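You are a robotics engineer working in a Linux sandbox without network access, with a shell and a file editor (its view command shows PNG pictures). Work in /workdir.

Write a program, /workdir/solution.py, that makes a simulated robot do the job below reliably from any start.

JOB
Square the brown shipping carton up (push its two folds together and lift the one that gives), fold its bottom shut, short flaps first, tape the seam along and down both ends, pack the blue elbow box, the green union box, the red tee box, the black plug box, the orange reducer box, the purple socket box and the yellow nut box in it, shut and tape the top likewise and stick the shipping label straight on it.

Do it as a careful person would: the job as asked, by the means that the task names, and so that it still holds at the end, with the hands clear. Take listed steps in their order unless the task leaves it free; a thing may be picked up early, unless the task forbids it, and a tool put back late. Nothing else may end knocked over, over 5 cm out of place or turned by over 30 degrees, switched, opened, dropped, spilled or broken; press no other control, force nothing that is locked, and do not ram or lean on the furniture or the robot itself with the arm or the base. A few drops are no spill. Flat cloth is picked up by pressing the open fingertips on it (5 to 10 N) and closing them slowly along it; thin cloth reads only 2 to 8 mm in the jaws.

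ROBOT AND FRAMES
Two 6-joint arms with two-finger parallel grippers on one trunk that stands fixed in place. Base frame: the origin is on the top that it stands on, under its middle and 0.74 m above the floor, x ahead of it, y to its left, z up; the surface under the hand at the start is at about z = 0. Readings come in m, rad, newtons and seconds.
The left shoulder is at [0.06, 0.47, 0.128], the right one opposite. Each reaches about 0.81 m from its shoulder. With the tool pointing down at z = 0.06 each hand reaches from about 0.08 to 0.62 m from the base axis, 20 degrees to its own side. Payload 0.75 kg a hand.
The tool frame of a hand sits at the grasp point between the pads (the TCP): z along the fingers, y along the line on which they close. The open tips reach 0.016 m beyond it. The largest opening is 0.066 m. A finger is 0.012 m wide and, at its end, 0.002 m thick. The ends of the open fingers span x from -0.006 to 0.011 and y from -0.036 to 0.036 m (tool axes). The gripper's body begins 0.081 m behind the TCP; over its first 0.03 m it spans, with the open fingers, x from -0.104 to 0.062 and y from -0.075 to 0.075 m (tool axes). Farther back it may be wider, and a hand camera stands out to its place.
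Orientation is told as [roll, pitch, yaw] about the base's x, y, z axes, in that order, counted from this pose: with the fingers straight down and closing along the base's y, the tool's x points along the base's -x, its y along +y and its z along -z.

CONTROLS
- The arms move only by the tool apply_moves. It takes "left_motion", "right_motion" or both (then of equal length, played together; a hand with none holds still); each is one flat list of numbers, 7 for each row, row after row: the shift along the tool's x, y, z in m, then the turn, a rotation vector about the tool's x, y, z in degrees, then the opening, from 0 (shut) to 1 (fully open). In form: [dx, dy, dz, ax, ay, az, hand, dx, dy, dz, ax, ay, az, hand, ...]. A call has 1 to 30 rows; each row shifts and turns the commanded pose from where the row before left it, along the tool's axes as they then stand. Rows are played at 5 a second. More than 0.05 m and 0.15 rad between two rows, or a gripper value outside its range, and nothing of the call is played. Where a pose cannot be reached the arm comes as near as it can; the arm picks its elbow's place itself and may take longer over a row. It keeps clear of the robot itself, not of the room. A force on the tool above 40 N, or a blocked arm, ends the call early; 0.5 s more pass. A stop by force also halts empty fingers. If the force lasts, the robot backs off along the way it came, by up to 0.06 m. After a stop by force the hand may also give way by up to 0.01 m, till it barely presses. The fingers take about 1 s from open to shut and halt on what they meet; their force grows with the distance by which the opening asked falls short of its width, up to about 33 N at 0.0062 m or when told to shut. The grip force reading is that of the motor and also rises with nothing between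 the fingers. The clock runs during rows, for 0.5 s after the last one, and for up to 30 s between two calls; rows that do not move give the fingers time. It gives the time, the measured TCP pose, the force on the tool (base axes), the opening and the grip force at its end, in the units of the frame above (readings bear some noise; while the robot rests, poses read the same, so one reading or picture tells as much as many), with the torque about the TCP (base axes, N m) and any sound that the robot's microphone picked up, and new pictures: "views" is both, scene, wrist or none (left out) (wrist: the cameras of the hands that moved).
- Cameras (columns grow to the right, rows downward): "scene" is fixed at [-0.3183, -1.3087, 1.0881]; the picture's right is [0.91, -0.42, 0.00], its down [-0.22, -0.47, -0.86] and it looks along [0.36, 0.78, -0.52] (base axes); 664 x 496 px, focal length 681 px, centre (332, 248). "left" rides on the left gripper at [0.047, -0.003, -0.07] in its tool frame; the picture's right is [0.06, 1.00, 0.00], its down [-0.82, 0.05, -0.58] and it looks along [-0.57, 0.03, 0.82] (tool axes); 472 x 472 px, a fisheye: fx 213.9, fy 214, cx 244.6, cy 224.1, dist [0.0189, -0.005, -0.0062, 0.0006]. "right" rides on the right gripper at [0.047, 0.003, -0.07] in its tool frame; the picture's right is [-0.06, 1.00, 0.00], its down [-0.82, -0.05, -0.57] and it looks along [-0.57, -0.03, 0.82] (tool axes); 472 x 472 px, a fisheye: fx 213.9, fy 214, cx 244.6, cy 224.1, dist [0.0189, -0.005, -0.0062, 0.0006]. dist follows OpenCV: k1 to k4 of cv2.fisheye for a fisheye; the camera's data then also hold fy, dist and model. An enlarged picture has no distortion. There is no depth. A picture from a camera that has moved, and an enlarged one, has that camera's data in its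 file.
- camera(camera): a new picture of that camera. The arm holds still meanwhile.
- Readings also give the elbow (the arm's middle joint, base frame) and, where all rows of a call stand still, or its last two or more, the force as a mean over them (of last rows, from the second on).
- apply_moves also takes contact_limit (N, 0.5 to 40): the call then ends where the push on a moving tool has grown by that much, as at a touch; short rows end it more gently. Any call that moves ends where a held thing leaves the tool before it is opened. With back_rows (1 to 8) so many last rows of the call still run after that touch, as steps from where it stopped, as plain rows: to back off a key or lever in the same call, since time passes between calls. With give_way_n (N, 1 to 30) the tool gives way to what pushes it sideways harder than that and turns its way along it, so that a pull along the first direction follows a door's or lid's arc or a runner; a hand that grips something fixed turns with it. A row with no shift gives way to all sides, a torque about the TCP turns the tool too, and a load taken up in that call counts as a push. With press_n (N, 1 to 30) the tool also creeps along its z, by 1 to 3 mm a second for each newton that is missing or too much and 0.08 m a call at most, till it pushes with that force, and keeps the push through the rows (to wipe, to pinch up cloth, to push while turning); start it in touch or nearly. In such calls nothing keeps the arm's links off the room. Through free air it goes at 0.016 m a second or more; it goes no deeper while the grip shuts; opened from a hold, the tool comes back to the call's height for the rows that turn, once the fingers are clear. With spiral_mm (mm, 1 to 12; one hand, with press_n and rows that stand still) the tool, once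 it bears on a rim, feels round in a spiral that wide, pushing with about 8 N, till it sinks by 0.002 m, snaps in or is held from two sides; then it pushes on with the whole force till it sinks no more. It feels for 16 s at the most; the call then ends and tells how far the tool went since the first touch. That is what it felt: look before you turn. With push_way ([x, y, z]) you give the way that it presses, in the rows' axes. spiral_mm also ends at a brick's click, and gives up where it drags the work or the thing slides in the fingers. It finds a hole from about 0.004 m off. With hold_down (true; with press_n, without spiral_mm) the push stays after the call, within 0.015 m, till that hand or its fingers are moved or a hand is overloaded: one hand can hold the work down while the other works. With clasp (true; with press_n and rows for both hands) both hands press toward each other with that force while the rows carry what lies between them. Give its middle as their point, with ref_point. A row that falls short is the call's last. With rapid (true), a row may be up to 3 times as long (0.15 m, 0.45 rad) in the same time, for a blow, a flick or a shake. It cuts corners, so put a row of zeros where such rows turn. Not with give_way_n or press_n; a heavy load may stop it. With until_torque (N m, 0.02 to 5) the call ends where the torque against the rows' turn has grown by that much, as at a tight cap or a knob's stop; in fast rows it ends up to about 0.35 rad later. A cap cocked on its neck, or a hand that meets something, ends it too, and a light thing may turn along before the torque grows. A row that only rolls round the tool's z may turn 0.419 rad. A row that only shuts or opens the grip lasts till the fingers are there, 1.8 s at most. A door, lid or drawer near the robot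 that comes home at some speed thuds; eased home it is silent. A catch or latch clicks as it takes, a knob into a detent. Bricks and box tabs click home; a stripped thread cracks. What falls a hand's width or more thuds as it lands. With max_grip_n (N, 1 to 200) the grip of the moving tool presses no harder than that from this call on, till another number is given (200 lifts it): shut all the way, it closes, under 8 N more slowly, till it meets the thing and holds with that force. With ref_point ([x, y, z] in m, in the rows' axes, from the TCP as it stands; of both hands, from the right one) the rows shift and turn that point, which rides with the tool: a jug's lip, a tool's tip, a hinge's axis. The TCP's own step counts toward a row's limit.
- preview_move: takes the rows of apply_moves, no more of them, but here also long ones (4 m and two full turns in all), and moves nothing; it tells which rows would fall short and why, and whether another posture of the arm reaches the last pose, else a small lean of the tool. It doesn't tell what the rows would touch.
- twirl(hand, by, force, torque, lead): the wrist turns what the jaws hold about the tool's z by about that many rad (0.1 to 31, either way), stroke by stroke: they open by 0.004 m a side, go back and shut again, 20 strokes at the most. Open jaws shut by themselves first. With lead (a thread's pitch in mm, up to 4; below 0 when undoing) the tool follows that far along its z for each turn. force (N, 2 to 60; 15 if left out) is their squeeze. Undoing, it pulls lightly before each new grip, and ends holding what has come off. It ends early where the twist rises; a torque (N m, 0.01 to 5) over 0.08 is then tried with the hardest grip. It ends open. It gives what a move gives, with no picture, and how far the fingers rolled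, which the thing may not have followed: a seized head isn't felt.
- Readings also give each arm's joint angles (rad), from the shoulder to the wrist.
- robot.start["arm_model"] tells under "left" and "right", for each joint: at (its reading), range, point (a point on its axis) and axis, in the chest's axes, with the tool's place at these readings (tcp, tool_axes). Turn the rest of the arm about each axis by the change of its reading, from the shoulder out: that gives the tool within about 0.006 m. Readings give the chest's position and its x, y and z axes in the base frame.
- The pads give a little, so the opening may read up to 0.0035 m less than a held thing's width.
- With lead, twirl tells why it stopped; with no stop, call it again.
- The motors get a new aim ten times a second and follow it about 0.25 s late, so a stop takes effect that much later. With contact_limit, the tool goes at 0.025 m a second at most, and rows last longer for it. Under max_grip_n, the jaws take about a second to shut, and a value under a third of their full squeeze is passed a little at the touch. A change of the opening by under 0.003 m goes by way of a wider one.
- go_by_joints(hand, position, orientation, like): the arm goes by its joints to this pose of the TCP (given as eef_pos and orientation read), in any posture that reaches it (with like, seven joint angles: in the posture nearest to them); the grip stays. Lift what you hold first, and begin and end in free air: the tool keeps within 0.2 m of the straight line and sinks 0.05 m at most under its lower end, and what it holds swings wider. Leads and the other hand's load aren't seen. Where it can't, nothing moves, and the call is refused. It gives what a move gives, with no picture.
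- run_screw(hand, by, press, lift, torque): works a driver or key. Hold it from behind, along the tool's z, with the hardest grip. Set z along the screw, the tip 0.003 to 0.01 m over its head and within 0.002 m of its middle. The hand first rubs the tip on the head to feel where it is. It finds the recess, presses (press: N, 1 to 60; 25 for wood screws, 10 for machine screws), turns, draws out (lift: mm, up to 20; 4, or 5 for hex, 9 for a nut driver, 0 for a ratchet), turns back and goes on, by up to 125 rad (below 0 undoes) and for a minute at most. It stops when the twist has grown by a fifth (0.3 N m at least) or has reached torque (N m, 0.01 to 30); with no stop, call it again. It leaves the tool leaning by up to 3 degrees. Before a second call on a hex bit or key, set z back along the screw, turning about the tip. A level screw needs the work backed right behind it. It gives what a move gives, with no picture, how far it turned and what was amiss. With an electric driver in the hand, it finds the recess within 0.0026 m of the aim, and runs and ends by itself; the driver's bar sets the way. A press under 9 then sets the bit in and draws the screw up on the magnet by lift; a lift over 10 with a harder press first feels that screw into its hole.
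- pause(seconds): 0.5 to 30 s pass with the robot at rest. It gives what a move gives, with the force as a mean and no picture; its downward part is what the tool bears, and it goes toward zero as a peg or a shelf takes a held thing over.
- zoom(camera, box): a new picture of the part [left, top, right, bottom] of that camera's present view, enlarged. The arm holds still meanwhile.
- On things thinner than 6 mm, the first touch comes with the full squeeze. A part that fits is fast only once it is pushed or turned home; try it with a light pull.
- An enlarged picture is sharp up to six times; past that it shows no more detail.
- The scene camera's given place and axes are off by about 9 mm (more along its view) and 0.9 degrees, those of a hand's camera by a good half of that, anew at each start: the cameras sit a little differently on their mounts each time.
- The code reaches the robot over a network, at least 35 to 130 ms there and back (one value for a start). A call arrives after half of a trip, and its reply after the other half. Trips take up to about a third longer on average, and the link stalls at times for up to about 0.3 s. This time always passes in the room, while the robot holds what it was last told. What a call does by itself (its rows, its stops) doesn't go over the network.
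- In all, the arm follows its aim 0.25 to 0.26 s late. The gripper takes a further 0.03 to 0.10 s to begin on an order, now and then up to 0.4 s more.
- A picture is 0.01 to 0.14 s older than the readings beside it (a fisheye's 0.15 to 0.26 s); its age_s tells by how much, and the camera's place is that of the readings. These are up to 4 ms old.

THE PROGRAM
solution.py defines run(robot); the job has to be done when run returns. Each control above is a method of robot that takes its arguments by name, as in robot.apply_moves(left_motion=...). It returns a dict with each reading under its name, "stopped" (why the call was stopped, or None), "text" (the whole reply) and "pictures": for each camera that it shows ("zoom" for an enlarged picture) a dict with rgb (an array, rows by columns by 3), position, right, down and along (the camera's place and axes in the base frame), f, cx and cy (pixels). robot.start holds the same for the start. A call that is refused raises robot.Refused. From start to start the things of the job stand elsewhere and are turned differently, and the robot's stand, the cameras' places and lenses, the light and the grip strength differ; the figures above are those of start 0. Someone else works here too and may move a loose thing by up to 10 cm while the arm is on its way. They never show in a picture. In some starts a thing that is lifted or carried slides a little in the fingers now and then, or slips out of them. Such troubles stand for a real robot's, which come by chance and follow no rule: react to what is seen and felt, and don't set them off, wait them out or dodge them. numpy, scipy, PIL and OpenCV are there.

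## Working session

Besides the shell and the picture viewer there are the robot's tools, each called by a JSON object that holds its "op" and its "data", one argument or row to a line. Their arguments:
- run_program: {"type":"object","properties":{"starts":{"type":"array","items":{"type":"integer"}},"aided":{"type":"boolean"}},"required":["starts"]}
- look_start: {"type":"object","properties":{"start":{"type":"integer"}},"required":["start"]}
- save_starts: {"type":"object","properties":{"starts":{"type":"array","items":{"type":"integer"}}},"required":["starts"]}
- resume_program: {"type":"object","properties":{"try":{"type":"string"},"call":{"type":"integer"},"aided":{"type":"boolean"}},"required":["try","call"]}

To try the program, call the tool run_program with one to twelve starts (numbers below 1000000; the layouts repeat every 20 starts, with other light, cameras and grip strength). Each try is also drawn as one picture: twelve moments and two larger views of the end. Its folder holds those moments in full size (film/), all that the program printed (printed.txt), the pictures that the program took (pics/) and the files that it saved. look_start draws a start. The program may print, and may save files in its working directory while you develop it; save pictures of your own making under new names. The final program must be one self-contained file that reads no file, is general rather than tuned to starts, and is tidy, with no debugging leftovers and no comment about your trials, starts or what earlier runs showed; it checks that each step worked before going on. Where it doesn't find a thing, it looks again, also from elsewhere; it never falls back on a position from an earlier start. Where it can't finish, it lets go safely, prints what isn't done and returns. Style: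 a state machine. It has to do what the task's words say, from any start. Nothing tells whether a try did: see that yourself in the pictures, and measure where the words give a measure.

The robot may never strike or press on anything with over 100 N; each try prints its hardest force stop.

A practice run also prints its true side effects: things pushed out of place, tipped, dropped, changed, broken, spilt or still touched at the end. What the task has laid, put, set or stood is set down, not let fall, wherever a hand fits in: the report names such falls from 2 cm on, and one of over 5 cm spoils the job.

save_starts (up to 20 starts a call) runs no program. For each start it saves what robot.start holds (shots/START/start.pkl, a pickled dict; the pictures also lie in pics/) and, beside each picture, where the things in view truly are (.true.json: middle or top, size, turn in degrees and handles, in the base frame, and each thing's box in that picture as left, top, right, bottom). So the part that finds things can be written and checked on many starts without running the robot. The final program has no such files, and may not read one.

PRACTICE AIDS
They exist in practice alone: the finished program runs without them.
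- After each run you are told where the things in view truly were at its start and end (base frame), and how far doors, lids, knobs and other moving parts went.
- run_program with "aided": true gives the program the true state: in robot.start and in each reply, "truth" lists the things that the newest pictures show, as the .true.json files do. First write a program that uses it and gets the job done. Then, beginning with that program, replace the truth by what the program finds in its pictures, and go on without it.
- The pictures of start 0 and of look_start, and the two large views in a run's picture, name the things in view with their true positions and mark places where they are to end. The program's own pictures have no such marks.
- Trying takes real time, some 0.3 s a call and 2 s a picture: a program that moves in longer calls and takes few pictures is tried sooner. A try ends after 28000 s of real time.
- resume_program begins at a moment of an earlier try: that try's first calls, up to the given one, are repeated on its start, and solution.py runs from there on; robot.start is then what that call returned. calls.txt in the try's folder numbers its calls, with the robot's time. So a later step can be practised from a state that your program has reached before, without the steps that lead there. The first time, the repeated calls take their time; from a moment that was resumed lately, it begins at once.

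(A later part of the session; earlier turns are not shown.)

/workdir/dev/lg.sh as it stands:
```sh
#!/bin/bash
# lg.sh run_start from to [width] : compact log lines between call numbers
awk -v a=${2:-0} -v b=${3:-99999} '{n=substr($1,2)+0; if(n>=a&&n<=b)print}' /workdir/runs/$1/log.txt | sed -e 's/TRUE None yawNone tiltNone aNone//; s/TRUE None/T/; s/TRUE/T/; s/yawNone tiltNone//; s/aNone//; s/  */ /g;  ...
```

```bash
cd /workdir; dev/lg.sh 091_start41 100 200 200 | head -90; echo; dev/lg.sh 091_start41 290 400 200 | head -60
```

```text
#100 t189 leave l[-1 0 1] w54 T yaw-86.0 tilt0 a2 
#101 t189 look l 0.1s car 64/79 
#101 t189 go l 0.98 [15, 0, [0.27, 0.1, -100.0]] q[-1.2 0. 2. -0.1 0.9 0.4] r 0.97 [15, 90, [0.27, 0.1, -100.0]] q[1.1 0. 2. 0.1 0.9 1. ]
#106 t194 look lrs 0.3s car 171/183 gun 5/11 pur 12/18 yel 6/9[12,4,0] 
#106 t194 carton [188 -7 6] [-87 90 0] sk2 up[0 0 0 0] | T [186 -9 6] yaw-86.0 tilt0 a2 
#107 t197 down l[1 1 6] w29 r[-1 1 7] w31 T [186 -9 8] yaw-86.0 tilt2 a2 
#108 t198 l[2 0 4] w29 r[0 0 4] w30 T [186 -9 8] yaw-85.0 tilt1 a2 
#109 t202 l[1 1 1] w29 r[1 3 6] w29 T [262 98 6] yaw-97.0 tilt0 a2 
#110 t203 leave l[0 -1 1] w29 r[0 0 -1] w30 T [262 97 6] yaw-98.0 tilt0 a2 
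#110 t203 go l 0.88 q[-1. -0.2 1.9 -0. 1.2 0. ] r 0.98 q[1.2 0.1 1.7 -0. 0.8 0. ]
#115 t208 look lrs 0.5s car 260/273 blu 9/14 red 8/11[12,1,0] pur 24/37 yel 26/33[12,4,0] 
#115 t208 carton [267 99 6] [-98 90 0] sk2 up[0 0 0 0] | T [262 97 6] yaw-98.0 tilt0 a2 
#115 t208 flat place [0.267 0.099 -98.355] [0.267 0.099 -98.355]
#115 t208 ===== square cpu 19 pics 45 real 282
#115 t208 go l 0.94 [True] q[-0.2 -0.1 2.4 2.4 -1. 0.4] r 0.94 [False] q[1. -0. 2.2 0.6 0.4 0.6]
#120 t217 look lrs 0.4s car 269/290 red 13/20[12,1,0] pur 15/22 yel 14/18[12,4,0] 
#120 t217 carton [267 99 6] [-98 90 0] sk2 up[0 0 0 0] | T [262 97 6] yaw-98.0 tilt0 a2 
#121 t220 down l[0 -1 1] w0 r[2 -1 2] w0 T [262 97 6] yaw-98.0 tilt0 a2 
#122 t223 meet r[0 -4 -4] w0 T [262 102 6] yaw-98.0 tilt0 a2 
#123 t224 apply_moves STOP stopped in row 3 (right hand): the force on the tool passed its limit at 40 N ();  stopped in row 3 (right hand): the force on the tool passed its limit at 40 N (); 
#123 t224 TROUBLE follow:1331 < run:1700 < script_run:3574 < pop:2353 < square:2376 < do_square:3243 :: a move was stopped: stopped in row 3 (right hand): the force on the tool passed its limit at 40 
#123 t224 ===== recover cpu 19 pics 48 real 301
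#124 t226 push l[1 0 3] w0 T [266 106 6] yaw-98.0 tilt0 a2 
#125 t227 push r[2 1 5] w0 T [266 106 6] yaw-98.0 tilt0 a2 
#125 t227 ===== square cpu 19 pics 48 real 304
#125 t227 go l 0.83 q[-1. -0.2 1.9 -0. 1.2 0. ] r 0.98 q[1.2 0.1 1.7 -0. 0.8 0. ]
#132 t237 look lrs 0.4s car 259/274 red 7/9[12,2,0] pur 24/37 yel 29/34[12,4,0] 
#132 t237 carton [270 108 6] [-99 90 0] sk2 up[0 0 0 0] | T [266 106 6] yaw-98.0 tilt0 a2 
#132 t237 go l 0.59 [False] q[-0.2 -0.1 2.3 -0.7 1. 0.4] r 0.71 [False] q[1. 0. 2.2 0.6 0.4 0.7]
#137 t243 look lrs 0.4s car 266/289 gun 5/9 red 13/19[12,2,0] pur 14/21 yel 12/16[12,4,0] 
#137 t243 carton [270 108 6] [-99 90 0] sk2 up[0 0 0 0] | T [266 106 6] yaw-98.0 tilt0 a2 
#138 t246 down l[-1 0 1] w0 r[3 -1 2] w0 T [266 106 6] yaw-98.0 tilt0 a2 
#139 t249 meet r[0 -4 -3] w0 T [266 112 7] yaw-98.0 tilt1 a2 
#140 t250 push r[-1 -14 -11] w0 T [268 114 7] yaw-98.0 tilt1 a2 
#141 t253 lift r[1 -17 -15] w0 T [270 116 25] yaw-98.0 tilt5 a2 
#143 t253 look rs 1.5s car 175/178 red 13/16[12,2,0] pur 14/21 
#143 t253 carton [273 114 30] [-98 91 -5] sk1 up[0 0 0 0] | T [270 117 25] yaw-98.0 tilt5 a2 
#144 t257 undo r[1 -1 0] w0 T [268 116 7] yaw-98.0 tilt1 a2 
#145 t260 meet r[0 0 0] w0 T [268 116 7] yaw-98.0 tilt1 a2 
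#146 t261 apply_moves STOP stopped in row 3 (right hand): the force on the tool passed its limit at 40 N ();  stopped in row 3 (right hand): the force on the tool passed its limit at 40 N (); 
#146 t261 TROUBLE follow:1331 < run:1700 < script_run:3574 < pop:2353 < square:2376 < do_square:3243 :: a move was stopped: stopped in row 3 (right hand): the force on the tool passed its limit at 40 
#146 t261 ===== recover cpu 22 pics 56 real 352
#147 t263 push l[1 2 5] w0 T [268 118 6] yaw-98.0 tilt0 a2 
#148 t264 push r[1 1 5] w0 T [268 118 6] yaw-98.0 tilt0 a2 
#148 t264 ===== square cpu 22 pics 56 real 355
#148 t264 go l 0.78 q[-1. -0.3 1.9 -0. 1.2 0. ] r 0.98 q[1.2 0.1 1.7 -0. 0.8 0. ]
#155 t271 look lrs 2.2s car 256/272 gun 6/9 pur 24/37 yel 27/34[12,4,0] 
#155 t271 carton [273 120 5] [-99 90 1] sk3 up[0 0 0 0] | T [268 118 6] yaw-98.0 tilt0 a2 
#155 t271 go l 0.13 [False] q[-0.1 -0.1 2.3 -0.7 1. 0.4] r 0.60 [True] q[1. 0. 2.2 -2.6 -0.4 0.7]
#160 t280 look lrs 0.3s car 245/270 gun 4/9 red 16/22[12,2,0] pur 14/21 yel 20/23[12,4,0] 
#160 t280 carton [274 119 5] [-99 90 1] sk3 up[0 0 0 0] | T [268 118 6] yaw-98.0 tilt0 a2 
#161 t283 down l[-1 -1 2] w0 r[0 1 1] w0 T [268 118 6] yaw-98.0 tilt0 a2 
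#162 t286 meet r[-1 -4 -5] w0 T [268 122 6] yaw-98.0 tilt0 a2 
#163 t287 push r[-1 -12 -11] w0 T [271 127 6] yaw-98.0 tilt0 a2 
#164 t289 lift r[0 -14 -13] w0 T [272 130 25] yaw-98.0 tilt6 a2 
#166 t289 look rs 1.3s car 163/173 red 11/15[12,2,0] pur 11/21 
#166 t289 carton [279 133 23] [-99 90 -5] sk3 up[0 0 0 0] | T [272 130 25] yaw-98.0 tilt6 a2 
#167 t294 undo r[0 -1 -1] w0 T [269 124 6] yaw-98.0 tilt0 a2 
#168 t296 meet r[-1 -3 -3] w0 T [270 124 7] yaw-98.0 tilt0 a2 
#169 t297 push r[-1 -12 -9] w0 T [271 127 6] yaw-98.0 tilt0 a2 
#170 t300 lift r[1 -14 -13] w0 T [273 130 24] yaw-98.0 tilt5 a2 
#172 t300 found black [396 338 18] [666. -0. -0.]
#172 t300 look rs 2.4s car 171/173 red 13/17[12,2,0] 
#172 t300 carton [279 133 23] [-99 90 -5] sk3 up[0 0 0 0] | T [273 130 24] yaw-98.0 tilt6 a2 
#173 t305 undo r[0 0 -1] w0 T [270 124 6] yaw-98.0 tilt0 a2 
#174 t308 meet r[0 -3 -3] w0 T [270 124 6] yaw-98.0 tilt0 a2 
#175 t309 apply_moves STOP stopped in row 3 (right hand): the force on the tool passed its limit at 40 N ();  stopped in row 3 (right hand): the force on the tool passed its limit at 40 N (); 
#175 t309 TROUBLE follow:1331 < run:1700 < script_run:3574 < pop:2353 < square:2376 < do_square:3243 :: a move was stopped: stopped in row 3 (right hand): the force on the tool passed its limit at 40 
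#175 t309 ===== recover cpu 29 pics 66 real 427
#176 t311 push l[0 0 2] w0 T [272 127 7] yaw-98.0 tilt1 a2 
#177 t312 push r[2 -1 6] w0 T [272 127 6] yaw-98.0 tilt0 a2 
#177 t312 ===== square cpu 30 pics 66 real 430
#177 t312 go l 0.75 q[-0.2 -0.5 2.5 -0.9 1. 1.8] r 0.94 q[1.2 0.1 1.6 -0. 0.9 0. ]
#184 t321 look lrs 4.1s car 231/249 gun 8/12 fee 15/26 pur 30/50 
#184 t321 carton [277 131 5] [-98 90 1] sk3 up[0 0 0 -1] | T [272 127 6] yaw-98.0 tilt0 a2 
#184 t321 go l 0.04 [True] q[-0.1 -0.1 2.3 2.4 -1.1 0.5] r 0.57 [False] q[1. 0.1 2.1 0.6 0.4 0.7]
#189 t334 found yellow [357 458 18] [65. 0. -0.]
#189 t334 look lrs 2.4s car 270/280 red 13/20[12,2,0] pur 14/21 yel 20/22[12,4,0] 
#189 t334 carton [277 130 5] [-99 90 1] sk3 up[0 0 0 -1] | T [272 127 6] yaw-98.0 tilt0 a2 
#190 t339 down l[-1 -1 1] w0 r[2 -1 2] w0 T [272 127 6] yaw-98.0 tilt0 a2 
#191 t342 meet r[-1 -4 -3] w0 T [273 133 7] yaw-98.0 tilt1 a2 
#192 t343 apply_moves STOP stopped in row 3 (right hand): the force on the tool passed its limit at 40 N ();  stopped in row 3 (right hand): the force on the tool passed its limit at 40 N (); 
#192 t343 TROUBLE follow:1331 < run:1700 < script_run:3574 < pop:2353 < square:2376 < do_square:3243 :: a move was stopped: stopped in row 3 (right hand): the force on the tool passed its limit at 40 
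#192 t343 ===== recover cpu 37 pics 72 real 468
#193 t344 push l[0 -1 2] w0 T [274 135 6] yaw-98.0 tilt0 a2 
#194 t346 push r[1 0 8] w0 T [274 135 6] yaw-98.0 tilt0 a2 
#194 t346 ===== square cpu 37 pics 72 real 470
#194 t346 go l 0.75 q[-0.1 -0.5 2.5 2.2 -1. -1.4] r 0.98 q[1.2 0.2 1.6 -0. 0.8 0. ]

#290 t548 l[0 1 2] w46 r[-1 0 1] w65 T [296 -62 126] yaw-43.0 tilt90 a87 lB88 rB87
#291 t549 l[0 1 3] w46 r[0 0 2] w65 T [296 -62 126] yaw-43.0 tilt90 a87 lB96 rB95
#292 t551 brace l[9 8 3] w47 r[-2 -4 1] w66 T [300 -63 126] yaw-42.0 tilt90 a87 bB5 fB14 lB96 rB96
#293 t552 start r[-5 -4 1] w66 T [300 -62 126] yaw-42.0 tilt90 a87 bB6 fB33 lB96 rB96
#294 t556 fold r[-3 2 9] w45 T [294 -69 126] yaw-41.0 tilt90 a88 bB4 fB90 lB96 rB90
#296 t562 ease r[-2 1 1] w55 T [294 -72 126] yaw-41.0 tilt90 a88 bB3 fB57 lB96 rB86
#297 t565 leave l[-1 0 0] w46 r[-1 -2 0] w55 T [294 -71 127] yaw-41.0 tilt90 a88 fB49 lB89 rB85
#300 t565 look lrs 0.3s car 282/320 red 3/8 ora 9/13 pur 4/11 yel 9/10[13,4,0] 
#300 t565 carton [298 -70 127] [-42 0 0] sk87 up[49 83 1 87] | T [294 -71 127] yaw-41.0 tilt90 a88 fB49 lB89 rB85
#300 t565 ===== fold cpu 56 pics 109 real 750
#300 t565 go l 0.96 [1, 0, 38] q[-0.8 0.2 1.5 -0.7 0.9 -1.4] r 0.97 [1, 0, 38] q[0.6 0. 1.7 0.9 1.7 0.8]
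#305 t574 look lrs 0.3s car 276/304 red 5/9 pur 12/20 yel 15/20[13,4,0] 
#305 t574 carton [298 -71 127] [-42 0 0] sk87 up[49 83 1 88] | T [294 -71 127] yaw-41.0 tilt90 a88 fB49 lB89 rB85
#306 t577 meet l[0 1 -4] w0 r[0 -1 -1] w64 T [290 -74 127] yaw-40.0 tilt90 a88 fB49 lB89 rB85
#307 t580 hook r[-1 2 10] w55 T [292 -68 126] yaw-38.0 tilt90 a87 bT2 fB90 lB90 rB90
#308 t582 rise l[2 2 0] w0 T [293 -66 126] yaw-38.0 tilt90 a87 fB90 fT-2 lB90 rB90
#309 t586 fold l[0 -1 12] w0 T [293 -66 126] yaw-38.0 tilt90 a87 bB90 fB90 lB90 rB90
#311 t609 leave l[-1 1 0] w0 r[0 -1 -2] w63 T [292 -68 127] yaw-38.0 tilt90 a88 bB53 fB53 lB89 rB89
#314 t609 look lrs 0.3s car 282/302 red 8/13 pur 12/20 yel 19/24[13,4,0] 
#314 t609 carton [295 -69 127] [-39 0 0] sk88 up[52 89 53 86] | T [292 -68 127] yaw-38.0 tilt90 a88 bB53 fB53 lB89 rB89
#314 t609 ===== fold cpu 58 pics 115 real 802
#314 t609 ===== take_gun cpu 58 pics 115 real 802
#314 t609 go r 0.96 q[0.1 -1.1 2.4 -0. 1.3 0.1]
#318 t614 look rs 0.2s car 222/238 red 8/12 yel 15/19[13,4,0] 
#318 t614 carton [296 -68 127] [-39 0 0] sk88 up[52 90 53 88] | T [292 -68 127] yaw-38.0 tilt90 a88 bB53 fB53 lB89 rB89
#318 t614 go r 0.16 [18, 0, -90] q[0.1 0.1 1.9 -0.1 1.6 3. ]
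#322 t622 look rs 0.2s car 158/171 fee 38/56 red 7/11 yel 17/20[13,5,0] 
#322 t622 carton [296 -68 127] [-39 0 0] sk88 up[52 90 53 88] | T [292 -68 127] yaw-38.0 tilt90 a88 bB53 fB53 lB89 rB89
#323 t624 down r[0 0 1] w46 T [292 -68 127] yaw-38.0 tilt90 a88 bB53 fB53 lB89 rB89
#325 t632 lift r[-2 -1 0] w23 T [292 -68 127] yaw-38.0 tilt90 a88 bB53 fB53 lB89 rB89
#325 t632 grasp 22.0
#325 t632 ===== tape cpu 58 pics 119 real 826
#325 t632 go l 0.96 [0, 0, -50, 45] q[-1.2 0.6 0.5 0.3 1.5 -0.5] r 0.45 [14] q[0.4 -0.1 1.9 -0.6 -0.8 0.7]
#332 t648 found gun [61 -16 19] [-0. 181. -21.]
#332 t648 look rls 1.8s car 223/240 gun 123/146[,1,-2,2] fee 22/32 red 6/10 pur 4/12 yel 16/20[13,5,0] 
#332 t648 carton [296 -68 126] [-39 0 0] sk88 up[52 89 53 88] | T [292 -68 127] yaw-38.0 tilt90 a88 bB53 fB53 lB89 rB89
#332 t648 TROUBLE choose:1254 < prepare:1840 < tape:2810 < do_tape:3269 :: the right arm has no way to do this
#332 t648 ===== recover cpu 61 pics 122 real 848
#333 t652 r[-1 5 -3] w22 T [292 -68 127] yaw-38.0 tilt90 a88 bB53 fB53 lB89 rB89
#333 t652 ===== return_gun cpu 61 pics 122 real 850
#333 t652 TROUBLE choose:1254 < prepare:1840 < put_gun_back:2744 < do_return_gun:3276 :: the right arm has no way to do this
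#333 t652 ===== recover cpu 61 pics 122 real 851
#334 t654 r[2 3 -4] w22 T [292 -68 127] yaw-38.0 tilt90 a88 bB53 fB53 lB89 rB89
#334 t654 ===== return_gun cpu 61 pics 122 real 852
#334 t654 TROUBLE choose:1254 < prepare:1840 < put_gun_back:2744 < do_return_gun:3276 :: the right arm has no way to do this
#334 t654 ===== recover cpu 61 pics 122 real 852
#335 t655 r[2 3 -3] w22 T [292 -68 127] yaw-38.0 tilt90 a88 bB53 fB53 lB89 rB89
#335 t655 ===== return_gun cpu 61 pics 122 real 854
#335 t655 TROUBLE choose:1254 < prepare:1840 < put_gun_back:2744 < do_return_gun:3276 :: the right arm has no way to do this
#335 t655 ===== recover cpu 61 pics 122 real 854
#336 t657 r[5 6 -8] w22 T [292 -68 127] yaw-38.0 tilt90 a88 bB53 fB53 lB89 rB89
#336 t657 ===== return_gun cpu 61 pics 122 real 855
#336 t657 TROUBLE choose:1254 < prepare:1840 < put_gun_back:2744 < do_return_gun:3276 :: the right arm has no way to do this
#336 t657 ===== recover cpu 61 pics 122 real 856
#337 t658 r[2 2 -3] w22 T [292 -68 127] yaw-38.0 tilt90 a88 bB53 fB53 lB89 rB89
#337 t658 ===== return_gun cpu 61 pics 122 real 857
#337 t658 TROUBLE choose:1254 < prepare:1840 < put_gun_back:2744 < do_return_gun:3276 :: the right arm has no way to do this
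#337 t658 ===== recover cpu 61 pics 122 real 857
#338 t660 r[3 2 -2] w22 T [292 -68 127] yaw-38.0 tilt90 a88 bB53 fB53 lB89 rB89
#338 t660 ===== give_up cpu 61 pics 122 real 859
```

```bash
cd /workdir; cat src/k_squaring.py src/n_turning.py
```

```text
# ---------------------------------------------------------------- squaring the carton up

FLAT_LENGTH, FLAT_DEPTH = LENGTH + WIDTH, 2 * ON_FLAPS
STILL_FLAT, RAISED, OVERFOLD, SQUARE_ENOUGH = 8, 80, 55, 75
POP_FORCE, WRIST_YIELD, SLIDING_LAG = 23.0, 0.45, 0.008


def placed(points, place):
    """Points of the carton's frame, for a place (x, y, azimuth in degrees)."""
    return points @ turn(2, place[2] * DEG).T + [place[0], place[1], 0]


def place_of(state):
    return np.array([state[0], state[1], state[3] / DEG])


def tipped(flat, angle):
    """The state of the flat carton with its right fold lifted, but not opened."""
    state = flat.copy()
    state[[2, 5]] += FLAT_LENGTH / 2 * np.sin(angle * DEG), -angle * DEG
    return state


def standing_carton(place, upright, long=0, short=0, skew=np.pi / 2):
    """The state of the carton on its shut bottom, or else bottom up on its straight top flaps."""
    return np.r_[place[:2], ON_BOTTOM if upright else ON_FLAPS, place[2] * DEG, 0, 0, skew,
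                 np.array([long, short] * 2 + [90 * upright] * 4) * DEG]


def carton_noise(shift=0.0, yaw=0.0, skew=0.0, upper=(0, 0, 0, 0), tilt=0.0, lift=0.0):
    return np.r_[shift, shift, lift, np.array([yaw, tilt, tilt, skew, *upper]) * DEG]


class Squaring(Carrying):
    def obstacles(self):
        return self.belief.solids([n for n in ("feeder", "leaflet", "gun") if n in self.belief
                                   and n not in self.belief.holder]) + FIXTURES

    def work_plots(self):
        return [plot(np.r_[self.goal_place[:2], 0], (self.goal_place[2] + turned) * DEG, 0.36, 0.2) for turned in (0, 45, 90, 135)]

    def flat_plots(self, place):
        """The bench that is needed for sliding the flat carton to a place and for the left hand beside it."""
        start = place_of(self.belief["carton"])
        stops = [start + t * (place - start) for t in (0.25, 0.6, 1)]
        plots = [plot(np.r_[stop[:2], 0], stop[2] * DEG, FLAT_LENGTH + 0.012, FLAT_DEPTH + 0.012) for stop in stops]
        return plots + [plot(placed(-(FLAT_LENGTH / 2 + 0.06) * X, place), place[2] * DEG, 0.13, 0.05)]

    def flat_place(self):
        """Where the flat carton is best opened: near where it lies, with room for both hands at its folds."""
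        belief, obstacles = self.belief, self.obstacles()
        start, outline = place_of(belief["carton"]), rim(FLAT_LENGTH, FLAT_DEPTH, 0.008)
        boxes = np.array([belief.pose(name)[0] for name in BOXES])
        now = gaps_to(placed(outline, start), obstacles).min()
        ranked = []
        for place in [start, *map(np.array, itertools.product((0.27, 0.3, 0.33), np.arange(0, 0.25, 0.02), range(-110, -69, 10)))]:
            gaps = [gaps_to(placed(outline, start + t * (place - start)), obstacles).min() for t in (0.2, 0.5, 1)]
            beside = gaps_to(placed(np.array([[FLAT_LENGTH / 2 + 0.08, 0, 0.05]]), place), obstacles)[0]
            if min(gaps) > min(now, 0.008) - 0.002 and gaps[2] > 0.012 and beside > 0.03:
                moved = norm((place - start) / [0.2, 0.2, 50])
                ranked.append((moved + 0.5 * (moved > 0) + 0.25 * (gaps_to(boxes, self.flat_plots(place)) < 0.03).sum(), place))
        best = None
        for cost, place in sorted(ranked, key=lambda r: r[0])[:120]:
            if best is not None and cost > best[0]:
                break
            flat = lying_carton(place, place[2] * DEG, FOLDED_FLAT)
            opened = lying_carton(placed(-WIDTH / 2 * X, place), place[2] * DEG, 85 * DEG)
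            score = self.score(lambda h, *v: self.squaring(h, *v, flat), self.FLIPS, ("carton", *BOXES))
            if score < 0:
                continue
            cost += 2.5 * (max(0, 0.75 - score) + np.clip(0.6 - self.ease_of_standing_up(opened), 0, 0.5))
            if best is None or cost < best[0]:
                best = cost, place
        if best is None:
            raise Trouble("there is no room to open the carton")
        return best[1]

    def sliding(self, hand, lean, roll, goal):
        start = place_of(self.belief["carton"])

        def at(t, z):
            place = start + t * (goal - start)
            R = turn(2, place[2] * DEG) @ turn(1, -lean * SIDE[hand] * DEG) @ turn(2, roll * DEG) @ FINGERS_DOWN
            return tip_pose(placed(np.array([-0.105 * SIDE[hand], 0, z]), place), R, 0.03)

        top, beyond = 2 * CARD + 0.001, 1 + SLIDING_LAG / max(0.005, norm((goal - start) * [1, 1, 0.105 * DEG]))
        return {"hover": [at(0, 0.08)], "down": [at(0, 0.03), at(0, top)],
                "slide": [at(t, top) for t in (0.5, beyond, 1)], "leave": [at(1, 0.08)]}

    def slide_flat(self, goal):
        """Drag the flat carton with both hands' fingertips pressed on it."""
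        arms = self.arms
        variants = [(abs(lean - 15) / 100, lean, roll, goal) for lean in (15, 0, 25) for roll in (0, 180, 90, -90)]
        script = self.prepare("carton", self.sliding, dict.fromkeys(HANDS, variants))
        script.run("down")
        self.bear_down(HANDS, 0.0035)
        sunk = {h: arms.pose(h).p[2] - script.stages[h]["down"][-1].p[2] for h in HANDS}
        state = self.belief["carton"]
        way = norm(goal[:2] - state[:2])
        self.belief.loosen("carton", carton_noise(0.005 + 0.1 * way, 3))
        state[[0, 1, 3]] = goal * [1, 1, DEG]
        arms.follow(step=0.01, **{h: [pose._replace(p=pose.p + sunk[h] * Z) for pose in script.stages[h]["slide"]] for h in HANDS})
        script.run("leave", step=0.025)
        self.inspect("carton")

    def make_room(self):
        """Carry boxes aside and slide the flat carton to where both of its folds can be reached."""
        for slides_left in (3, 2, 1, 0):
            goal = self.flat_place()
            self.clear_boxes(self.flat_plots(goal) + self.work_plots())
            if not slides_left or norm((place_of(self.belief["carton"]) - goal) / [0.01, 0.008, 4]) < 1:
                return
            self.slide_flat(goal)

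    FLIPS = dict.fromkeys(HANDS, [(0, False), (0, True)])

    def squaring(self, hand, flip, state=None, height=0.008, push=0.012, bench=0.0):
        """The left fingertips stand as a stop at one fold; the right ones push the other fold and lift it."""
        state = self.belief["carton"] if state is None else state
        u = heading(state[3] / DEG)
        left_fold = state[:3] * FLAT - (LENGTH + WIDTH * np.cos(state[SKEW])) / 2 * u + bench * Z
        pivot = left_fold + (LENGTH - 0.007) * u
        R = rolled(frame(heading(state[3] / DEG + 90 - 90 * SIDE[hand], 55), -u), flip)

        def at(origin, along, z):
            return tip_pose(origin + along * u + z * Z, R, 0.0)

        def arc(radius, angles):
            return [at(pivot, radius * np.cos(a * DEG), radius * np.sin(a * DEG)) for a in angles]

        if hand == "left":
            over = arc(LENGTH + 0.001, 180 - np.linspace(0, OVERFOLD, 9))
            return {"hover": [at(left_fold, -0.012, 0.07)], "down": [at(left_fold, -0.008, 0.02), at(left_fold, -0.008, 0.0)],
                    "over": over[1:-1], "farther": over[-1:], "back": over[-2::-1], "leave": [at(left_fold, -0.035, 0.07), at(left_fold, -0.03, 0.15)]}
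        fold = pivot + WIDTH * np.cos(state[SKEW]) * u
        upright = arc(0.143, [RAISED])[0]
        pressed = height + WRIST_YIELD * push
        return {"hover": [at(fold, 0.025, 0.07)], "down": [at(fold, 0.025, 0.02), at(fold, 0.025, 0.0)],
                "meet": [at(fold, 0.025, height + 0.003), at(fold, 0.025, height), at(fold, 0.001, height)],
                "push": [at(fold, -push, pressed)],
                "lift": [at(fold, -push - d, pressed + z) for d, z in ((0.001, 0.012), (0.003, 0.028), (0.006, 0.04))],
                "undo": [at(fold, -0.002, height + 0.01), at(fold, 0.007, height + 0.002), at(fold, 0.025, height + 0.002)],
                "raise": arc(0.143, (30, 45, 60, 70)), "brace": [upright], "over": [], "farther": [], "back": [],
                "away": [upright._replace(p=upright.p + 0.05 * u)],
                "leave": [upright._replace(p=upright.p + 0.06 * u + 0.04 * Z)]}

    def expect_lying(self, left_fold, skew, doubt):
        """The carton lies on its front wall, opened to about this angle."""
        belief = self.belief
        yaw = belief["carton"][3]

        def state(angle):
            return lying_carton(left_fold + (LENGTH + WIDTH * np.cos(angle * DEG)) / 2 * heading(yaw / DEG), yaw, angle * DEG)

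        belief.set("carton", state(skew), np.r_[carton_noise(0.004, 2, 0.5, [0.5] * 4, 0.3, 0.001), np.full(4, 0.01)])
        belief.stretch("carton", (state(skew + doubt) - state(skew - doubt)) / 2)
        self.eyes.doubts = [state(angle) for angle in (2, 25, 50, RAISED)]
        return state

    def pop(self, variants, bench, left_fold):
        """Push the folds together and lift the right one, with the fingertips at one height after another."""
        flat = self.belief["carton"].copy()
        for height in (0.008, 0.0062, 0.0097, 0.0045):
            push = 0.012
            for stages in (("meet", "push"), ("push",), ("push",)):
                script = self.script(lambda h, flip: self.squaring(h, flip, flat, height, push, bench[h]), variants)
                script.run(*stages, step=0.005)
                lacking = POP_FORCE - self.arms.reply["right_contact_force"] @ heading(flat[3] / DEG)
                if lacking < 2 or push >= 0.028:
                    break
                push = min(0.028, push + lacking / 1000)
            script.run("lift", step=0.005)
            lying = self.expect_lying(left_fold, 18, 5)
            self.glance("carton", ["right"], guesses=[lying(9), tipped(lying(2), 3), tipped(lying(2), 6)])
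            if self.belief["carton"][SKEW] > STILL_FLAT * DEG:
                return script
            script.run("undo", step=0.008)
            self.expect_lying(left_fold, 2, 1)
        raise Trouble("the fold did not give")

    def square(self):
        """Push the folds together, lift the one that gives, and bend the walls past square so that they stay."""
        arms, belief = self.arms, self.belief
        script = self.prepare("carton", self.squaring, self.FLIPS)
        script.run("down")
        self.bear_down(HANDS, 0.002)
        bench = {h: (arms.pose(h).p + arms.pose(h).R @ TIP_AT + arms.held_back(h))[2] for h in HANDS}
        left_fold = (arms.pose("left").p + arms.pose("left").R @ TIP_AT) * FLAT
        if belief["carton"][SKEW] < STILL_FLAT * DEG:
            script = self.pop(script.variants, bench, left_fold)
        self.expect_lying(left_fold, RAISED, 10)
        script.run("raise", step=0.01)
        for hold in (0.5, 30, 0.5):
            script.run("brace", "over")
            if norm(arms.held_back("left")) < 0.015:
                script.run("farther", step=0.005, must=False)
            arms.pause(hold)
            script.run("back", "away")
            if hold > 1:
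                lying = self.expect_lying(left_fold, RAISED, 6)
                match = self.glance("carton", HANDS, guesses=[lying(65)])
                if match.confirms("carton") and belief["carton"][SKEW] > 81 * DEG:
                    break
        script.run("leave", step=0.025)
        lying = self.expect_lying(left_fold, RAISED, 6)
        self.inspect("carton", guesses=[lying(angle) for angle in (2, 30, 50, 65)])
        if belief["carton"][SKEW] < SQUARE_ENOUGH * DEG:
            raise Trouble("the carton did not stay square")

    PINCHES = {"left": [(abs(slant - 45) / 60, flip, slant) for flip in (False, True) for slant in (45, 55, 35, 65, 72)]}

    def standing_up(self, hand, flip, slant, state=None):
        """Pinch the uppermost of the near flaps and swing the carton up onto its far flaps."""
        state = self.belief["carton"] if state is None else state
        goal, skew = self.goal_place, state[SKEW]
        grip = np.array([WIDTH / 2 * np.cos(skew) - 0.025, WIDTH / 2 * np.sin(skew) + CARD / 2, LONG_HINGE + 0.044])
        foot = np.array([0, -state[2], -ON_FLAPS])
        first = state[:3] + attitude(state) @ foot
        last = placed(foot * FLAT, goal)

        def at(t, lift, opening, back=0.0):
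            R = turn(2, state[3] + t * wrap(goal[2] * DEG - state[3])) @ turn(0, (1 - t) * np.pi / 2)
            dip = 8 * DEG * max(0, 1 - 3 * t)
            fingers = np.array([np.cos(slant * DEG), -np.sin(dip), -np.sin(slant * DEG)])
            tool_R = R @ rolled(frame(fingers, Y), flip)
            return Pose(first + t * (last - first) + lift * Z + R @ (grip - foot) - back * tool_R[:, 2], tool_R, opening)

        return {"hover": [at(0, 0, 0.05, 0.085)], "in": [at(0, 0, 0.05)],
                "swing": [at(t, 0.02, 0.0) for t in np.arange(1, 10) / 9], "down": [at(1, -0.001, 0.0)],
                "open": [at(1, 0, 0.045)] * 2, "leave": [at(1, 0.03, 0.045, 0.07)]}

    def ease_of_standing_up(self, state):
        return self.score(lambda hand, *variant: self.standing_up(hand, *variant, state), self.PINCHES, ("carton", *BOXES))

    def stand_up(self):
        arms, belief = self.arms, self.belief
        self.rest("right")
        script = self.prepare("carton", self.standing_up, self.PINCHES, ignore=[("carton", i) for i in range(12)])
        script.run("in", step=0.02, slack=0.008)
        arms.grip(left=0.0)
        if not 0.001 < arms.width("left") < 0.007:
            arms.grip(left=0.05)
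            raise Trouble("the flap was missed")
        lying = belief["carton"].copy()
        standing = standing_carton(self.goal_place, False, skew=lying[SKEW])
        belief.set("carton", standing, np.r_[carton_noise(0.008, 5, 4, [2] * 4, 0.3, 0.001), np.full(4, 0.02)])
        self.eyes.doubts = [lying]
        script.run("swing", step=0.02)
        script.run("down", "open", "leave", step=0.015)
        self.inspect("carton")
        if abs(belief["carton"][4]) > 10 * DEG:
            raise Trouble("the carton does not stand")


# ---------------------------------------------------------------- moving the carton between both hands

CARTON_PARTS = [("carton", part) for part in range(12)]
WORK_PLACE, TURNING_PLACE = np.array([0.33, -0.025, -52]), np.array([0.31, -0.04, 0.23])
CLASP_BELOW = 0.011


class Turning(Taping):
    def clasping(self, hand, flip, slant, steep, way, goal):
        """The open fingertips press on both end walls and carry the carton to a place, rolling it over on the way."""
        state = self.belief["carton"]
        first, azimuth = state[:3] - CLASP_BELOW * Z * (-1 if self.upright() else 1), state[3] / DEG
        last = np.r_[goal[:2], ON_BOTTOM + CLASP_BELOW if way else first[2]]
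        squeeze = (0.01 if way else 0.006) - 0.0015 * min(2, self.failures[self.task()])

        def at(middle, azimuth, pitch=steep, roll=0.0, gap=-squeeze):
            site = Site(np.r_[middle, azimuth * DEG], hand)
            R = rot(heading(azimuth) * slant * DEG) @ site.axes(0, pitch, roll * SIDE[hand] + 180 * flip)
            return tip_pose(site.point(-END - CARD / 2 - gap - 0.006 * np.sin(pitch * DEG), 0, 0), R, FULL_OPENING)

        def toward(low, azimuth, t, share, roll):
            return at(low + t * (TURNING_PLACE - low), azimuth + t * (-85 - azimuth), share * steep, roll)

        swing, turned = ((0, 1), (0.3, 1), (0.6, 1), (1, 0.9), (1, 0.45)), 180 * way
        if way:
            carry = ([toward(first + 0.09 * Z, azimuth, t, share, 0) for t, share in swing]
                     + [at(TURNING_PLACE, -85, 0, way * roll) for roll in range(0, 181, 20)]
                     + [toward(last + 0.075 * Z, goal[2], t, share, turned) for t, share in swing[::-1]])
        else:
            carry = [at(first + t * (last - first) + 0.014 * Z, azimuth + t * wrap(goal[2] - azimuth, 360)) for t in (0, 0.5, 1)]
        return {"hover": [at(first + 0.05 * Z, azimuth, gap=0.035)], "meet": [at(first, azimuth, gap=0.02)],
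                "squeeze": [at(first, azimuth)], "carry": carry, "down": [at(last - (0.004 if way else 0.001) * Z, goal[2], roll=turned)],
                "leave": [at(last, goal[2], roll=turned, gap=0.018), at(last + 0.07 * Z, goal[2], roll=turned, gap=0.035)]}

    @staticmethod
    def clasps(way, goal):
        return dict.fromkeys(HANDS, [(abs(slant) / 200 + (steep - 44) / 25, flip, slant, steep, way, goal) for flip in (0, 1)
                                     for slant in (0, 20, -20, 35, -35, 50, -50) for steep in (44, 52)])

    def carry_carton(self, goal, ways):
        """Bring the carton to a place: rolled over by one of the ways (1, -1), or as it is (0)."""
        belief = self.belief
        ignore = CARTON_PARTS + self.packed
        variants = self.easiest(self.clasping, [self.clasps(way, goal) for way in ways], ignore)
        script = self.prepare("carton", self.clasping, variants, ignore)
        script.run("meet", step=0.016, slack=0.012)
        script.run("squeeze", step=0.008)
        before = belief["carton"].copy()
        after = standing_carton(goal, True, skew=np.pi - before[SKEW])
        if ways == (0,):
            after[2], after[4:] = before[2], before[4:]
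        belief.set("carton", after, np.r_[carton_noise(0.008, 4, 1.5, [1.5] * 4, 0.2, 0.001), np.full(4, 0.01)])
        self.eyes.doubts = [before]
        for name in set(self.packed) & set(belief.things()):
            p, R = belief.pose(name)
            moved = turn(2, after[3] - before[3])
            belief.set(name, as_state(after[:3] + moved @ (p - before[:3]), moved @ R), JUST_FOUND)
        script.run("carry", step=0.016)
        script.run("down", "leave", step=0.012)
        self.inspect("carton")

    def upright(self):
        return bool(self.belief["carton"][2] < (ON_BOTTOM + ON_FLAPS) / 2)

    def ease(self, job, place, upright):
        """The planner's score for packing, folding or taping with the carton at a place; -1 if it cannot be done there."""
        belief = self.belief
        with belief.supposing():
            if job == "pack":
                belief["carton"][:] = standing_carton(place, upright, SPLAYED)
                return self.ease_of_packing() + 0.25
            if job == "fold":
                steps = [(self.creasing, self.CREASES, (0, 0), SHORT_FLAPS), (self.straddling, self.STRADDLES, (0, CREASED), UPPER_FLAPS)]
            else:
                steps = [(self.stroking, self.STROKES, (SPRUNG_BACK, TUCKED), UPPER_FLAPS)]
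                belief["gun"][:], belief.holder["gun"] = GUN_HELD, "right"
            scores = []
            for maker, variants, folds, flaps in steps:
                belief["carton"][:] = standing_carton(place, upright, *folds)
                scores.append(self.score(maker, variants, [*flaps, *BOXES], ["carton"]))
            return min(scores)

    def ease_of_carrying(self, place, ways):
        """The planner's score for carrying the carton to a place by one of the ways; with none, for taking it up there."""
        with self.belief.supposing():
            if not ways:
                self.belief["carton"][:] = standing_carton(place, False)
            ignore = CARTON_PARTS + (self.packed if ways else list(BOXES))
            return max(self.score(self.clasping, self.clasps(way, place), ignore) for way in ways or (0,))

    def choose_place(self, jobs, upright, ways=(), wanted=0.75):
        """Find where the carton stands free and suits the first of the jobs, and the others too if possible."""
        obstacles = self.obstacles() + self.belief.solids([n for n in BOXES if ways and n not in self.packed])
        outline = np.vstack([rim(2 * END, 2 * HALF, z) for z in (0.01, 0.06)]
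                            + [rim(2 * END, 2 * HALF + 2 * FLAP - 0.02, 0.11)] * upright)
        ranked = []
        for place in map(np.array, itertools.product(np.arange(0.29, 0.38, 0.02), np.arange(-0.06, 0.11, 0.02), range(-74, -33, 4))):
            gap = gaps_to(placed(outline, place), obstacles).min()
            if gap > 0.01:
                ranked.append((0.1 * norm((place - WORK_PLACE) / [0.04, 0.05, 10]) + 25 * max(0, 0.03 - gap), place))
        best = np.inf, None
        for cost, place in sorted(ranked, key=lambda r: r[0])[:200]:
            for weight, job in zip((3, 1, 1.5), jobs):
                if cost < best[0]:
                    cost += weight * max(0, wanted - self.ease(job, place, upright))
            if cost < best[0]:
                carrying = self.ease_of_carrying(place, ways)
                cost += 12 if carrying == -1 else 2 * max(0, 0.4 - carrying)
            best = min(best, (cost, place), key=lambda r: r[0])
        if best[0] > 12:
            raise Trouble("there is no room to work on the carton")
        return best[1]

    def suit_carton_to(self, *jobs):
        """Shift the carton if the first of the jobs is hard to do where it stands, or has proved so."""
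        place, upright = place_of(self.belief["carton"]), self.upright()
        ease = self.ease(jobs[0], place, upright)
        if ease < (0.45 if jobs[0] == "tape" else 0.35) or self.cramped:
            goal = self.choose_place(jobs[:1] if self.cramped else jobs, upright, (0,), 0.95 if self.cramped else 0.75)
            if self.cramped or self.ease(jobs[0], goal, upright) > ease + 0.15:
                self.cramped = False
                self.carry_carton(goal, (0,))

    def suit_lying_carton(self):
        """Shift the opened carton if the left hand cannot well stand it up from where it lies."""
        state = self.belief["carton"]
        best = self.ease_of_standing_up(state) + 0.15, None
        if best[0] > 0.4:
            return
        obstacles, outline = self.obstacles() + self.belief.solids(BOXES), rim(LENGTH + 0.02, FLAT_DEPTH, 0.03)
        for place in map(np.array, itertools.product((0.27, 0.3, 0.33), (0.1, 0.13, 0.16, 0.19), (-100, -90, -80))):
            if gaps_to(placed(outline, place), obstacles).min() > 0.012:
                ease = self.ease_of_standing_up(lying_carton(place, place[2] * DEG, state[SKEW]))
                if ease > best[0]:
                    best = max(best, (min(ease, self.ease_of_carrying(place, (0,)) + 0.3), place), key=lambda r: r[0])
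        if best[1] is not None:
            self.carry_carton(best[1], (0,))
```

```bash
cd /workdir; cat dev/head.py; ls runs/091_start41/ck_3* runs/091_start46/ck_2*; ls runs/091_start41/looks | grep -E "^33[0-9]|^32[0-9]"; cat src/c_things.py | sed -n 1,188p | grep -n -i "gun" ; dev/lg.sh 091_start46 225 300 200 | head -70
```

```text
import sys,os,glob,json,pickle
os.environ['OPENBLAS_NUM_THREADS']='1'
for _f in sorted(glob.glob('/workdir/src/[a-z]_*.py')): exec(compile(open(_f).read(),_f,'exec'))
def replay(run,n):
    """belief, views, truth of a saved look"""
    bd,vs,a,k,(tum,uns,dou,sto,flo),truth=pickle.load(open(f'/workdir/runs/{run}/looks/{n:03d}.pkl','rb'))
    b=Belief(); b.__dict__.update(bd); views=[View(unpack(p),c,b,balls,w) for c,p,balls,w in vs]
    e=Eyes.__new__(Eyes); e.belief=b; e.sealed=False; e.tumbled,e.unsure,e.doubts,e.stowed,e.floors=tum,uns,dou,sto,flo; return e,views,truth,k
def looks(run): return sorted(int(os.path.basename(f)[:3]) for f in glob.glob(f'/workdir/runs/{run}/looks/*.pkl'))
def sheet(ims,cols,path='/workdir/tmp/m1.png'):
    h=max(i.shape[0] for i in ims); w=max(i.shape[1] for i in ims); out=np.zeros((h*((len(ims)+cols-1)//cols),w*cols,3),'u1')
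    for k,i in enumerate(ims): out[k//cols*h:k//cols*h+i.shape[0],k%cols*w:k%cols*w+i.shape[1]]=i
    cv2.imwrite(path,out[...,::-1])
def crop(v,P,r=0.07,n=160,text=''):
    u=v.pixels(np.array(P,float)); s=v.focal[0]*r/norm(P-v.p); g=np.stack(np.meshgrid(np.linspace(-s,s,n),np.linspace(-s,s,n)),-1)+u
    im=np.ascontiguousarray(np.clip(v.sample(g)*205,0,255).astype('u1')); cv2.putText(im,text,(2,12),0,0.45,(255,255,0),1); return im
runs/091_start41/ck_300_fold.pkl
runs/091_start41/ck_314_fold.pkl
runs/091_start41/ck_314_take_gun.pkl
runs/091_start41/ck_325_tape.pkl
runs/091_start41/ck_332_recover.pkl
runs/091_start41/ck_333_recover.pkl
runs/091_start41/ck_333_return_gun.pkl
runs/091_start41/ck_334_recover.pkl
runs/091_start41/ck_334_return_gun.pkl
runs/091_start41/ck_335_recover.pkl
runs/091_start41/ck_335_return_gun.pkl
runs/091_start41/ck_336_recover.pkl
runs/091_start41/ck_336_return_gun.pkl
runs/091_start41/ck_337_recover.pkl
runs/091_start41/ck_337_return_gun.pkl
runs/091_start41/ck_338_give_up.pkl
runs/091_start41/ck_342_done.pkl
runs/091_start46/ck_204_fold.pkl
runs/091_start46/ck_224_fold.pkl
runs/091_start46/ck_238_fold.pkl
runs/091_start46/ck_238_take_gun.pkl
runs/091_start46/ck_250_tape.pkl
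runs/091_start46/ck_277_return_gun.pkl
runs/091_start46/ck_284_give_up.pkl
runs/091_start46/ck_284_recover.pkl
runs/091_start46/ck_284_return_gun.pkl
runs/091_start46/ck_289_done.pkl
322.pkl
322_r.jpg
322_s.jpg
332.pkl
332_l.jpg
332_r.jpg
332_s.jpg
136:ROLLER_RADIUS, GUN_WIDTH = 0.012, 0.058
164:MODELS["gun"] = Rigid((cuboid(0.131, 0.022, 0.032, "red"), (-0.088, -0.017, 0)),
170:THINGS = ("carton", "gun", "feeder", "leaflet", *BOXES, "label", "bare feeder")
171:MASS = {"gun": 0.35, **dict.fromkeys(BOXES, 0.05)}
174:CARRIED_BALLS["gun"] = np.array([[-0.138, -0.017, 0, 0.02], [-0.1, -0.017, 0, 0.02],
#229 t444 look lrs 4.5s car 343/392 fee 64/99 
#229 t444 carton [322 -40 127] [-37 0 0] sk88 up[49 83 1 88] | T [318 -42 127] yaw-37.0 tilt90 a88 fB49 lB89 rB85
#230 t451 meet l[1 1 -2] w0 r[0 0 -2] w64 T [314 -46 127] yaw-36.0 tilt90 a88 fB49 lB89 rB85
#231 t454 hook r[-2 -1 11] w55 T [315 -40 126] yaw-34.0 tilt90 a87 fB90 lB90 rB90
#232 t456 rise l[1 0 2] w0 T [316 -39 126] yaw-34.0 tilt90 a87 fB90 lB90 rB90
#233 t460 fold l[1 -2 13] w0 T [316 -38 126] yaw-34.0 tilt90 a87 bB90 fB90 lB90 rB90
#235 t483 leave l[0 -1 1] w0 r[1 0 -2] w64 T [315 -38 127] yaw-34.0 tilt90 a88 bB53 fB53 lB89 rB89
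#238 t483 look lrs 0.5s car 332/368 fee 82/124 
#238 t483 carton [319 -37 127] [-34 0 0] sk88 up[53 89 53 86] | T [315 -38 127] yaw-34.0 tilt90 a88 bB53 fB53 lB89 rB89
#238 t483 ===== fold cpu 46 pics 90 real 637
#238 t483 ===== take_gun cpu 46 pics 90 real 637
#238 t483 go r 0.96 q[0.3 -1. 2.4 -0. 1.2 0.1]
#242 t489 look rs 0.2s car 202/226 
#242 t489 carton [319 -37 127] [-34 0 0] sk88 up[53 89 53 86] | T [315 -38 127] yaw-34.0 tilt90 a88 bB53 fB53 lB89 rB89
#242 t489 go r 0.78 [-8, 0, 90] q[0.1 0.1 1.9 0.1 1.6 -2.9]
#246 t496 look rs 0.2s car 176/198 
#246 t496 carton [318 -37 127] [-34 0 0] sk88 up[53 89 53 86] | T [315 -38 127] yaw-34.0 tilt90 a88 bB53 fB53 lB89 rB89
#247 t498 down r[1 1 5] w45 T [315 -38 127] yaw-34.0 tilt90 a88 bB53 fB53 lB89 rB89
#248 t500 straighten r[-3 2 3] w33 T [315 -38 127] yaw-34.0 tilt90 a88 bB53 fB53 lB89 rB89
#250 t507 lift r[-1 2 -1] w22 T [315 -38 127] yaw-34.0 tilt90 a88 bB53 fB53 lB89 rB89
#250 t507 grasp 25.4
#250 t507 ===== tape cpu 47 pics 94 real 662
#250 t507 go l 0.96 [0, 0, -50, 45] q[-1.2 0.5 0.7 0.3 1.5 -0.6] r 0.94 [14] q[0.5 0.1 1.7 -0.7 -0.8 0.7]
#257 t524 look rls 0.4s car 232/277 gun 108/177[3,1,2] 
#257 t524 carton [318 -37 126] [-34 0 0] sk88 up[53 89 53 86] | T [315 -38 127] yaw-34.0 tilt90 a88 bB53 fB53 lB89 rB89
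#258 t528 hold roller[164 33 61] rot[6 1 2] l[-1 0 17] w41 T [314 -40 126] yaw-34.0 tilt90 a88 bB84 fB83 lB90 rB90
#259 t530 lower roller[134 5 -45] rot[0 -13 1] r[-1 1 -4] w22 T [314 -40 126] yaw-34.0 tilt90 a88 bB84 fB83 lB90 rB90
#260 t532 touch roller[126 1 -46] rot[-1 -15 0] r[4 -3 -7] w22 T [314 -40 126] yaw-34.0 tilt90 a88 bB84 fB83 lB90 rB90
#261 t533 stick roller[128 4 -42] rot[0 -15 -1] r[4 -2 -5] w23 T [314 -40 126] yaw-34.0 tilt90 a88 bB84 fB83 lB90 rB90
#262 t534 apply_moves heard: rip
#262 t534 stick roller[127 5 -41] rot[0 -15 0] r[6 -3 -3] w24 T [314 -39 126] yaw-34.0 tilt90 a87 bB84 fB83 lB90 rB90
#263 t537 apply_moves heard: rip
#263 t537 climb roller[116 10 20] rot[1 -6 2] r[1 0 -1] w22 T [314 -39 126] yaw-34.0 tilt90 a87 bB84 fB83 lB90 rB90
#265 t537 look rs 0.3s car 75/82 gun 61/105[3,0,0] 
#265 t537 carton [320 -34 126] [-39 0 0] sk93 up[89 89 90 89] | T [314 -39 126] yaw-34.0 tilt90 a87 bB84 fB83 lB90 rB90
#266 t540 apply_moves heard: rip, rip
#266 t540 edge roller[68 10 17] rot[2 2 0] r[-4 -6 15] w22 T [314 -40 126] yaw-34.0 tilt90 a87 bB86 fB86 lB90 rB90
#267 t544 aside roller[66 9 17] rot[2 2 0] l[0 0 3] w0 T [314 -40 126] yaw-34.0 tilt90 a87 bB86 fB86 lB90 rB90
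#268 t548 apply_moves heard: rip, rip, rip
#268 t548 along roller[-87 2 16] rot[-2 2 -1] r[1 -4 14] w22 T [314 -40 126] yaw-34.0 tilt90 a87 bB86 fB86 lB90 rB90
#269 t551 anchor roller[-88 3 16] rot[-3 2 -1] l[-3 -4 19] w0 T [312 -43 126] yaw-34.0 tilt90 a87 bB86 fB86 lB90 rB90
#270 t554 apply_moves heard: rip
#270 t554 over roller[-118 -3 10] rot[-6 -18 -2] r[2 -1 8] w22 T [312 -43 126] yaw-34.0 tilt90 a87 bB86 fB86 lB90 rB90
#271 t558 tilt roller[-159 -2 -3] rot[-7 -34 -1] r[-1 3 -5] w22 T [312 -43 126] yaw-34.0 tilt90 a87 bB87 fB86 lB90 rB90
#272 t560 meet roller[-133 -3 -13] rot[-7 -50 -2] r[0 2 -8] w22 T [312 -43 126] yaw-34.0 tilt90 a87 bB87 fB86 lB90 rB90
#273 t562 apply_moves heard: rip
#273 t562 down roller[-126 -2 -37] rot[-6 -53 1] r[-4 1 -5] w24 T [312 -43 126] yaw-34.0 tilt90 a87 bB87 fB86 lB90 rB90
#274 t564 off roller[-156 0 -38] rot[-6 -40 0] r[0 1 -5] w24 T [312 -43 126] yaw-34.0 tilt90 a87 bB87 fB86 lB90 rB90
#275 t568 apply_moves heard: snap
#275 t568 tear roller[-120 17 82] rot[-2 -4 1] r[1 3 -6] w22 T [312 -43 126] yaw-34.0 tilt90 a87 bB87 fB86 lB90 rB90
#276 t568 snap tear T [312 -43 126] yaw-34.0 tilt90 a87 bB87 fB86 lB90 rB90
#277 t569 leave roller[-66 7 92] rot[-2 1 1] l[-1 1 0] w0 r[0 2 -6] w22 T [314 -38 127] yaw-34.0 tilt90 a87 bB87 fB86 lB90 rB90
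#277 t569 ===== return_gun cpu 49 pics 100 real 745
#277 t569 go r 0.02 [-18, 0, 90] q[0.6 0.4 1.8 -0.4 2.1 -2. ]
#282 t585 look rs 0.2s car 104/141 gun 83/116[,7,-1,1] ora 7/11 
#282 t585 carton [320 -33 126] [-39 0 0] sk93 up[89 89 90 89] | T [314 -38 127] yaw-34.0 tilt90 a87 bB87 fB86 lB90 rB90
#284 t585 look rs 0.2s car 104/141 gun 88/114[,7,-1,1] 
#284 t585 carton [320 -33 126] [-39 0 0] sk93 up[88 89 89 89] | T [314 -38 127] yaw-34.0 tilt90 a87 bB87 fB86 lB90 rB90
#284 t585 TROUBLE choose:1254 < prepare:1840 < put_gun_back:2744 < do_return_gun:3276 :: the right arm has no way to do this
#284 t585 ===== recover cpu 50 pics 104 real 767
#284 t585 ===== return_gun cpu 50 pics 104 real 767
#284 t585 TROUBLE choose:1254 < prepare:1840 < put_gun_back:2744 < do_return_gun:3276 :: the right arm has no way to do this
#284 t585 ===== recover cpu 51 pics 104 real 767
#284 t585 ===== return_gun cpu 51 pics 104 real 767
#284 t585 TROUBLE choose:1254 < prepare:1840 < put_gun_back:2744 < do_return_gun:3276 :: the right arm has no way to do this
#284 t585 ===== recover cpu 51 pics 104 real 768
#284 t585 ===== return_gun cpu 51 pics 104 real 768
#284 t585 TROUBLE choose:1254 < prepare:1840 < put_gun_back:2744 < do_return_gun:3276 :: the right arm has no way to do this
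#284 t585 ===== recover cpu 51 pics 104 real 768
#284 t585 ===== return_gun cpu 51 pics 104 real 768
```

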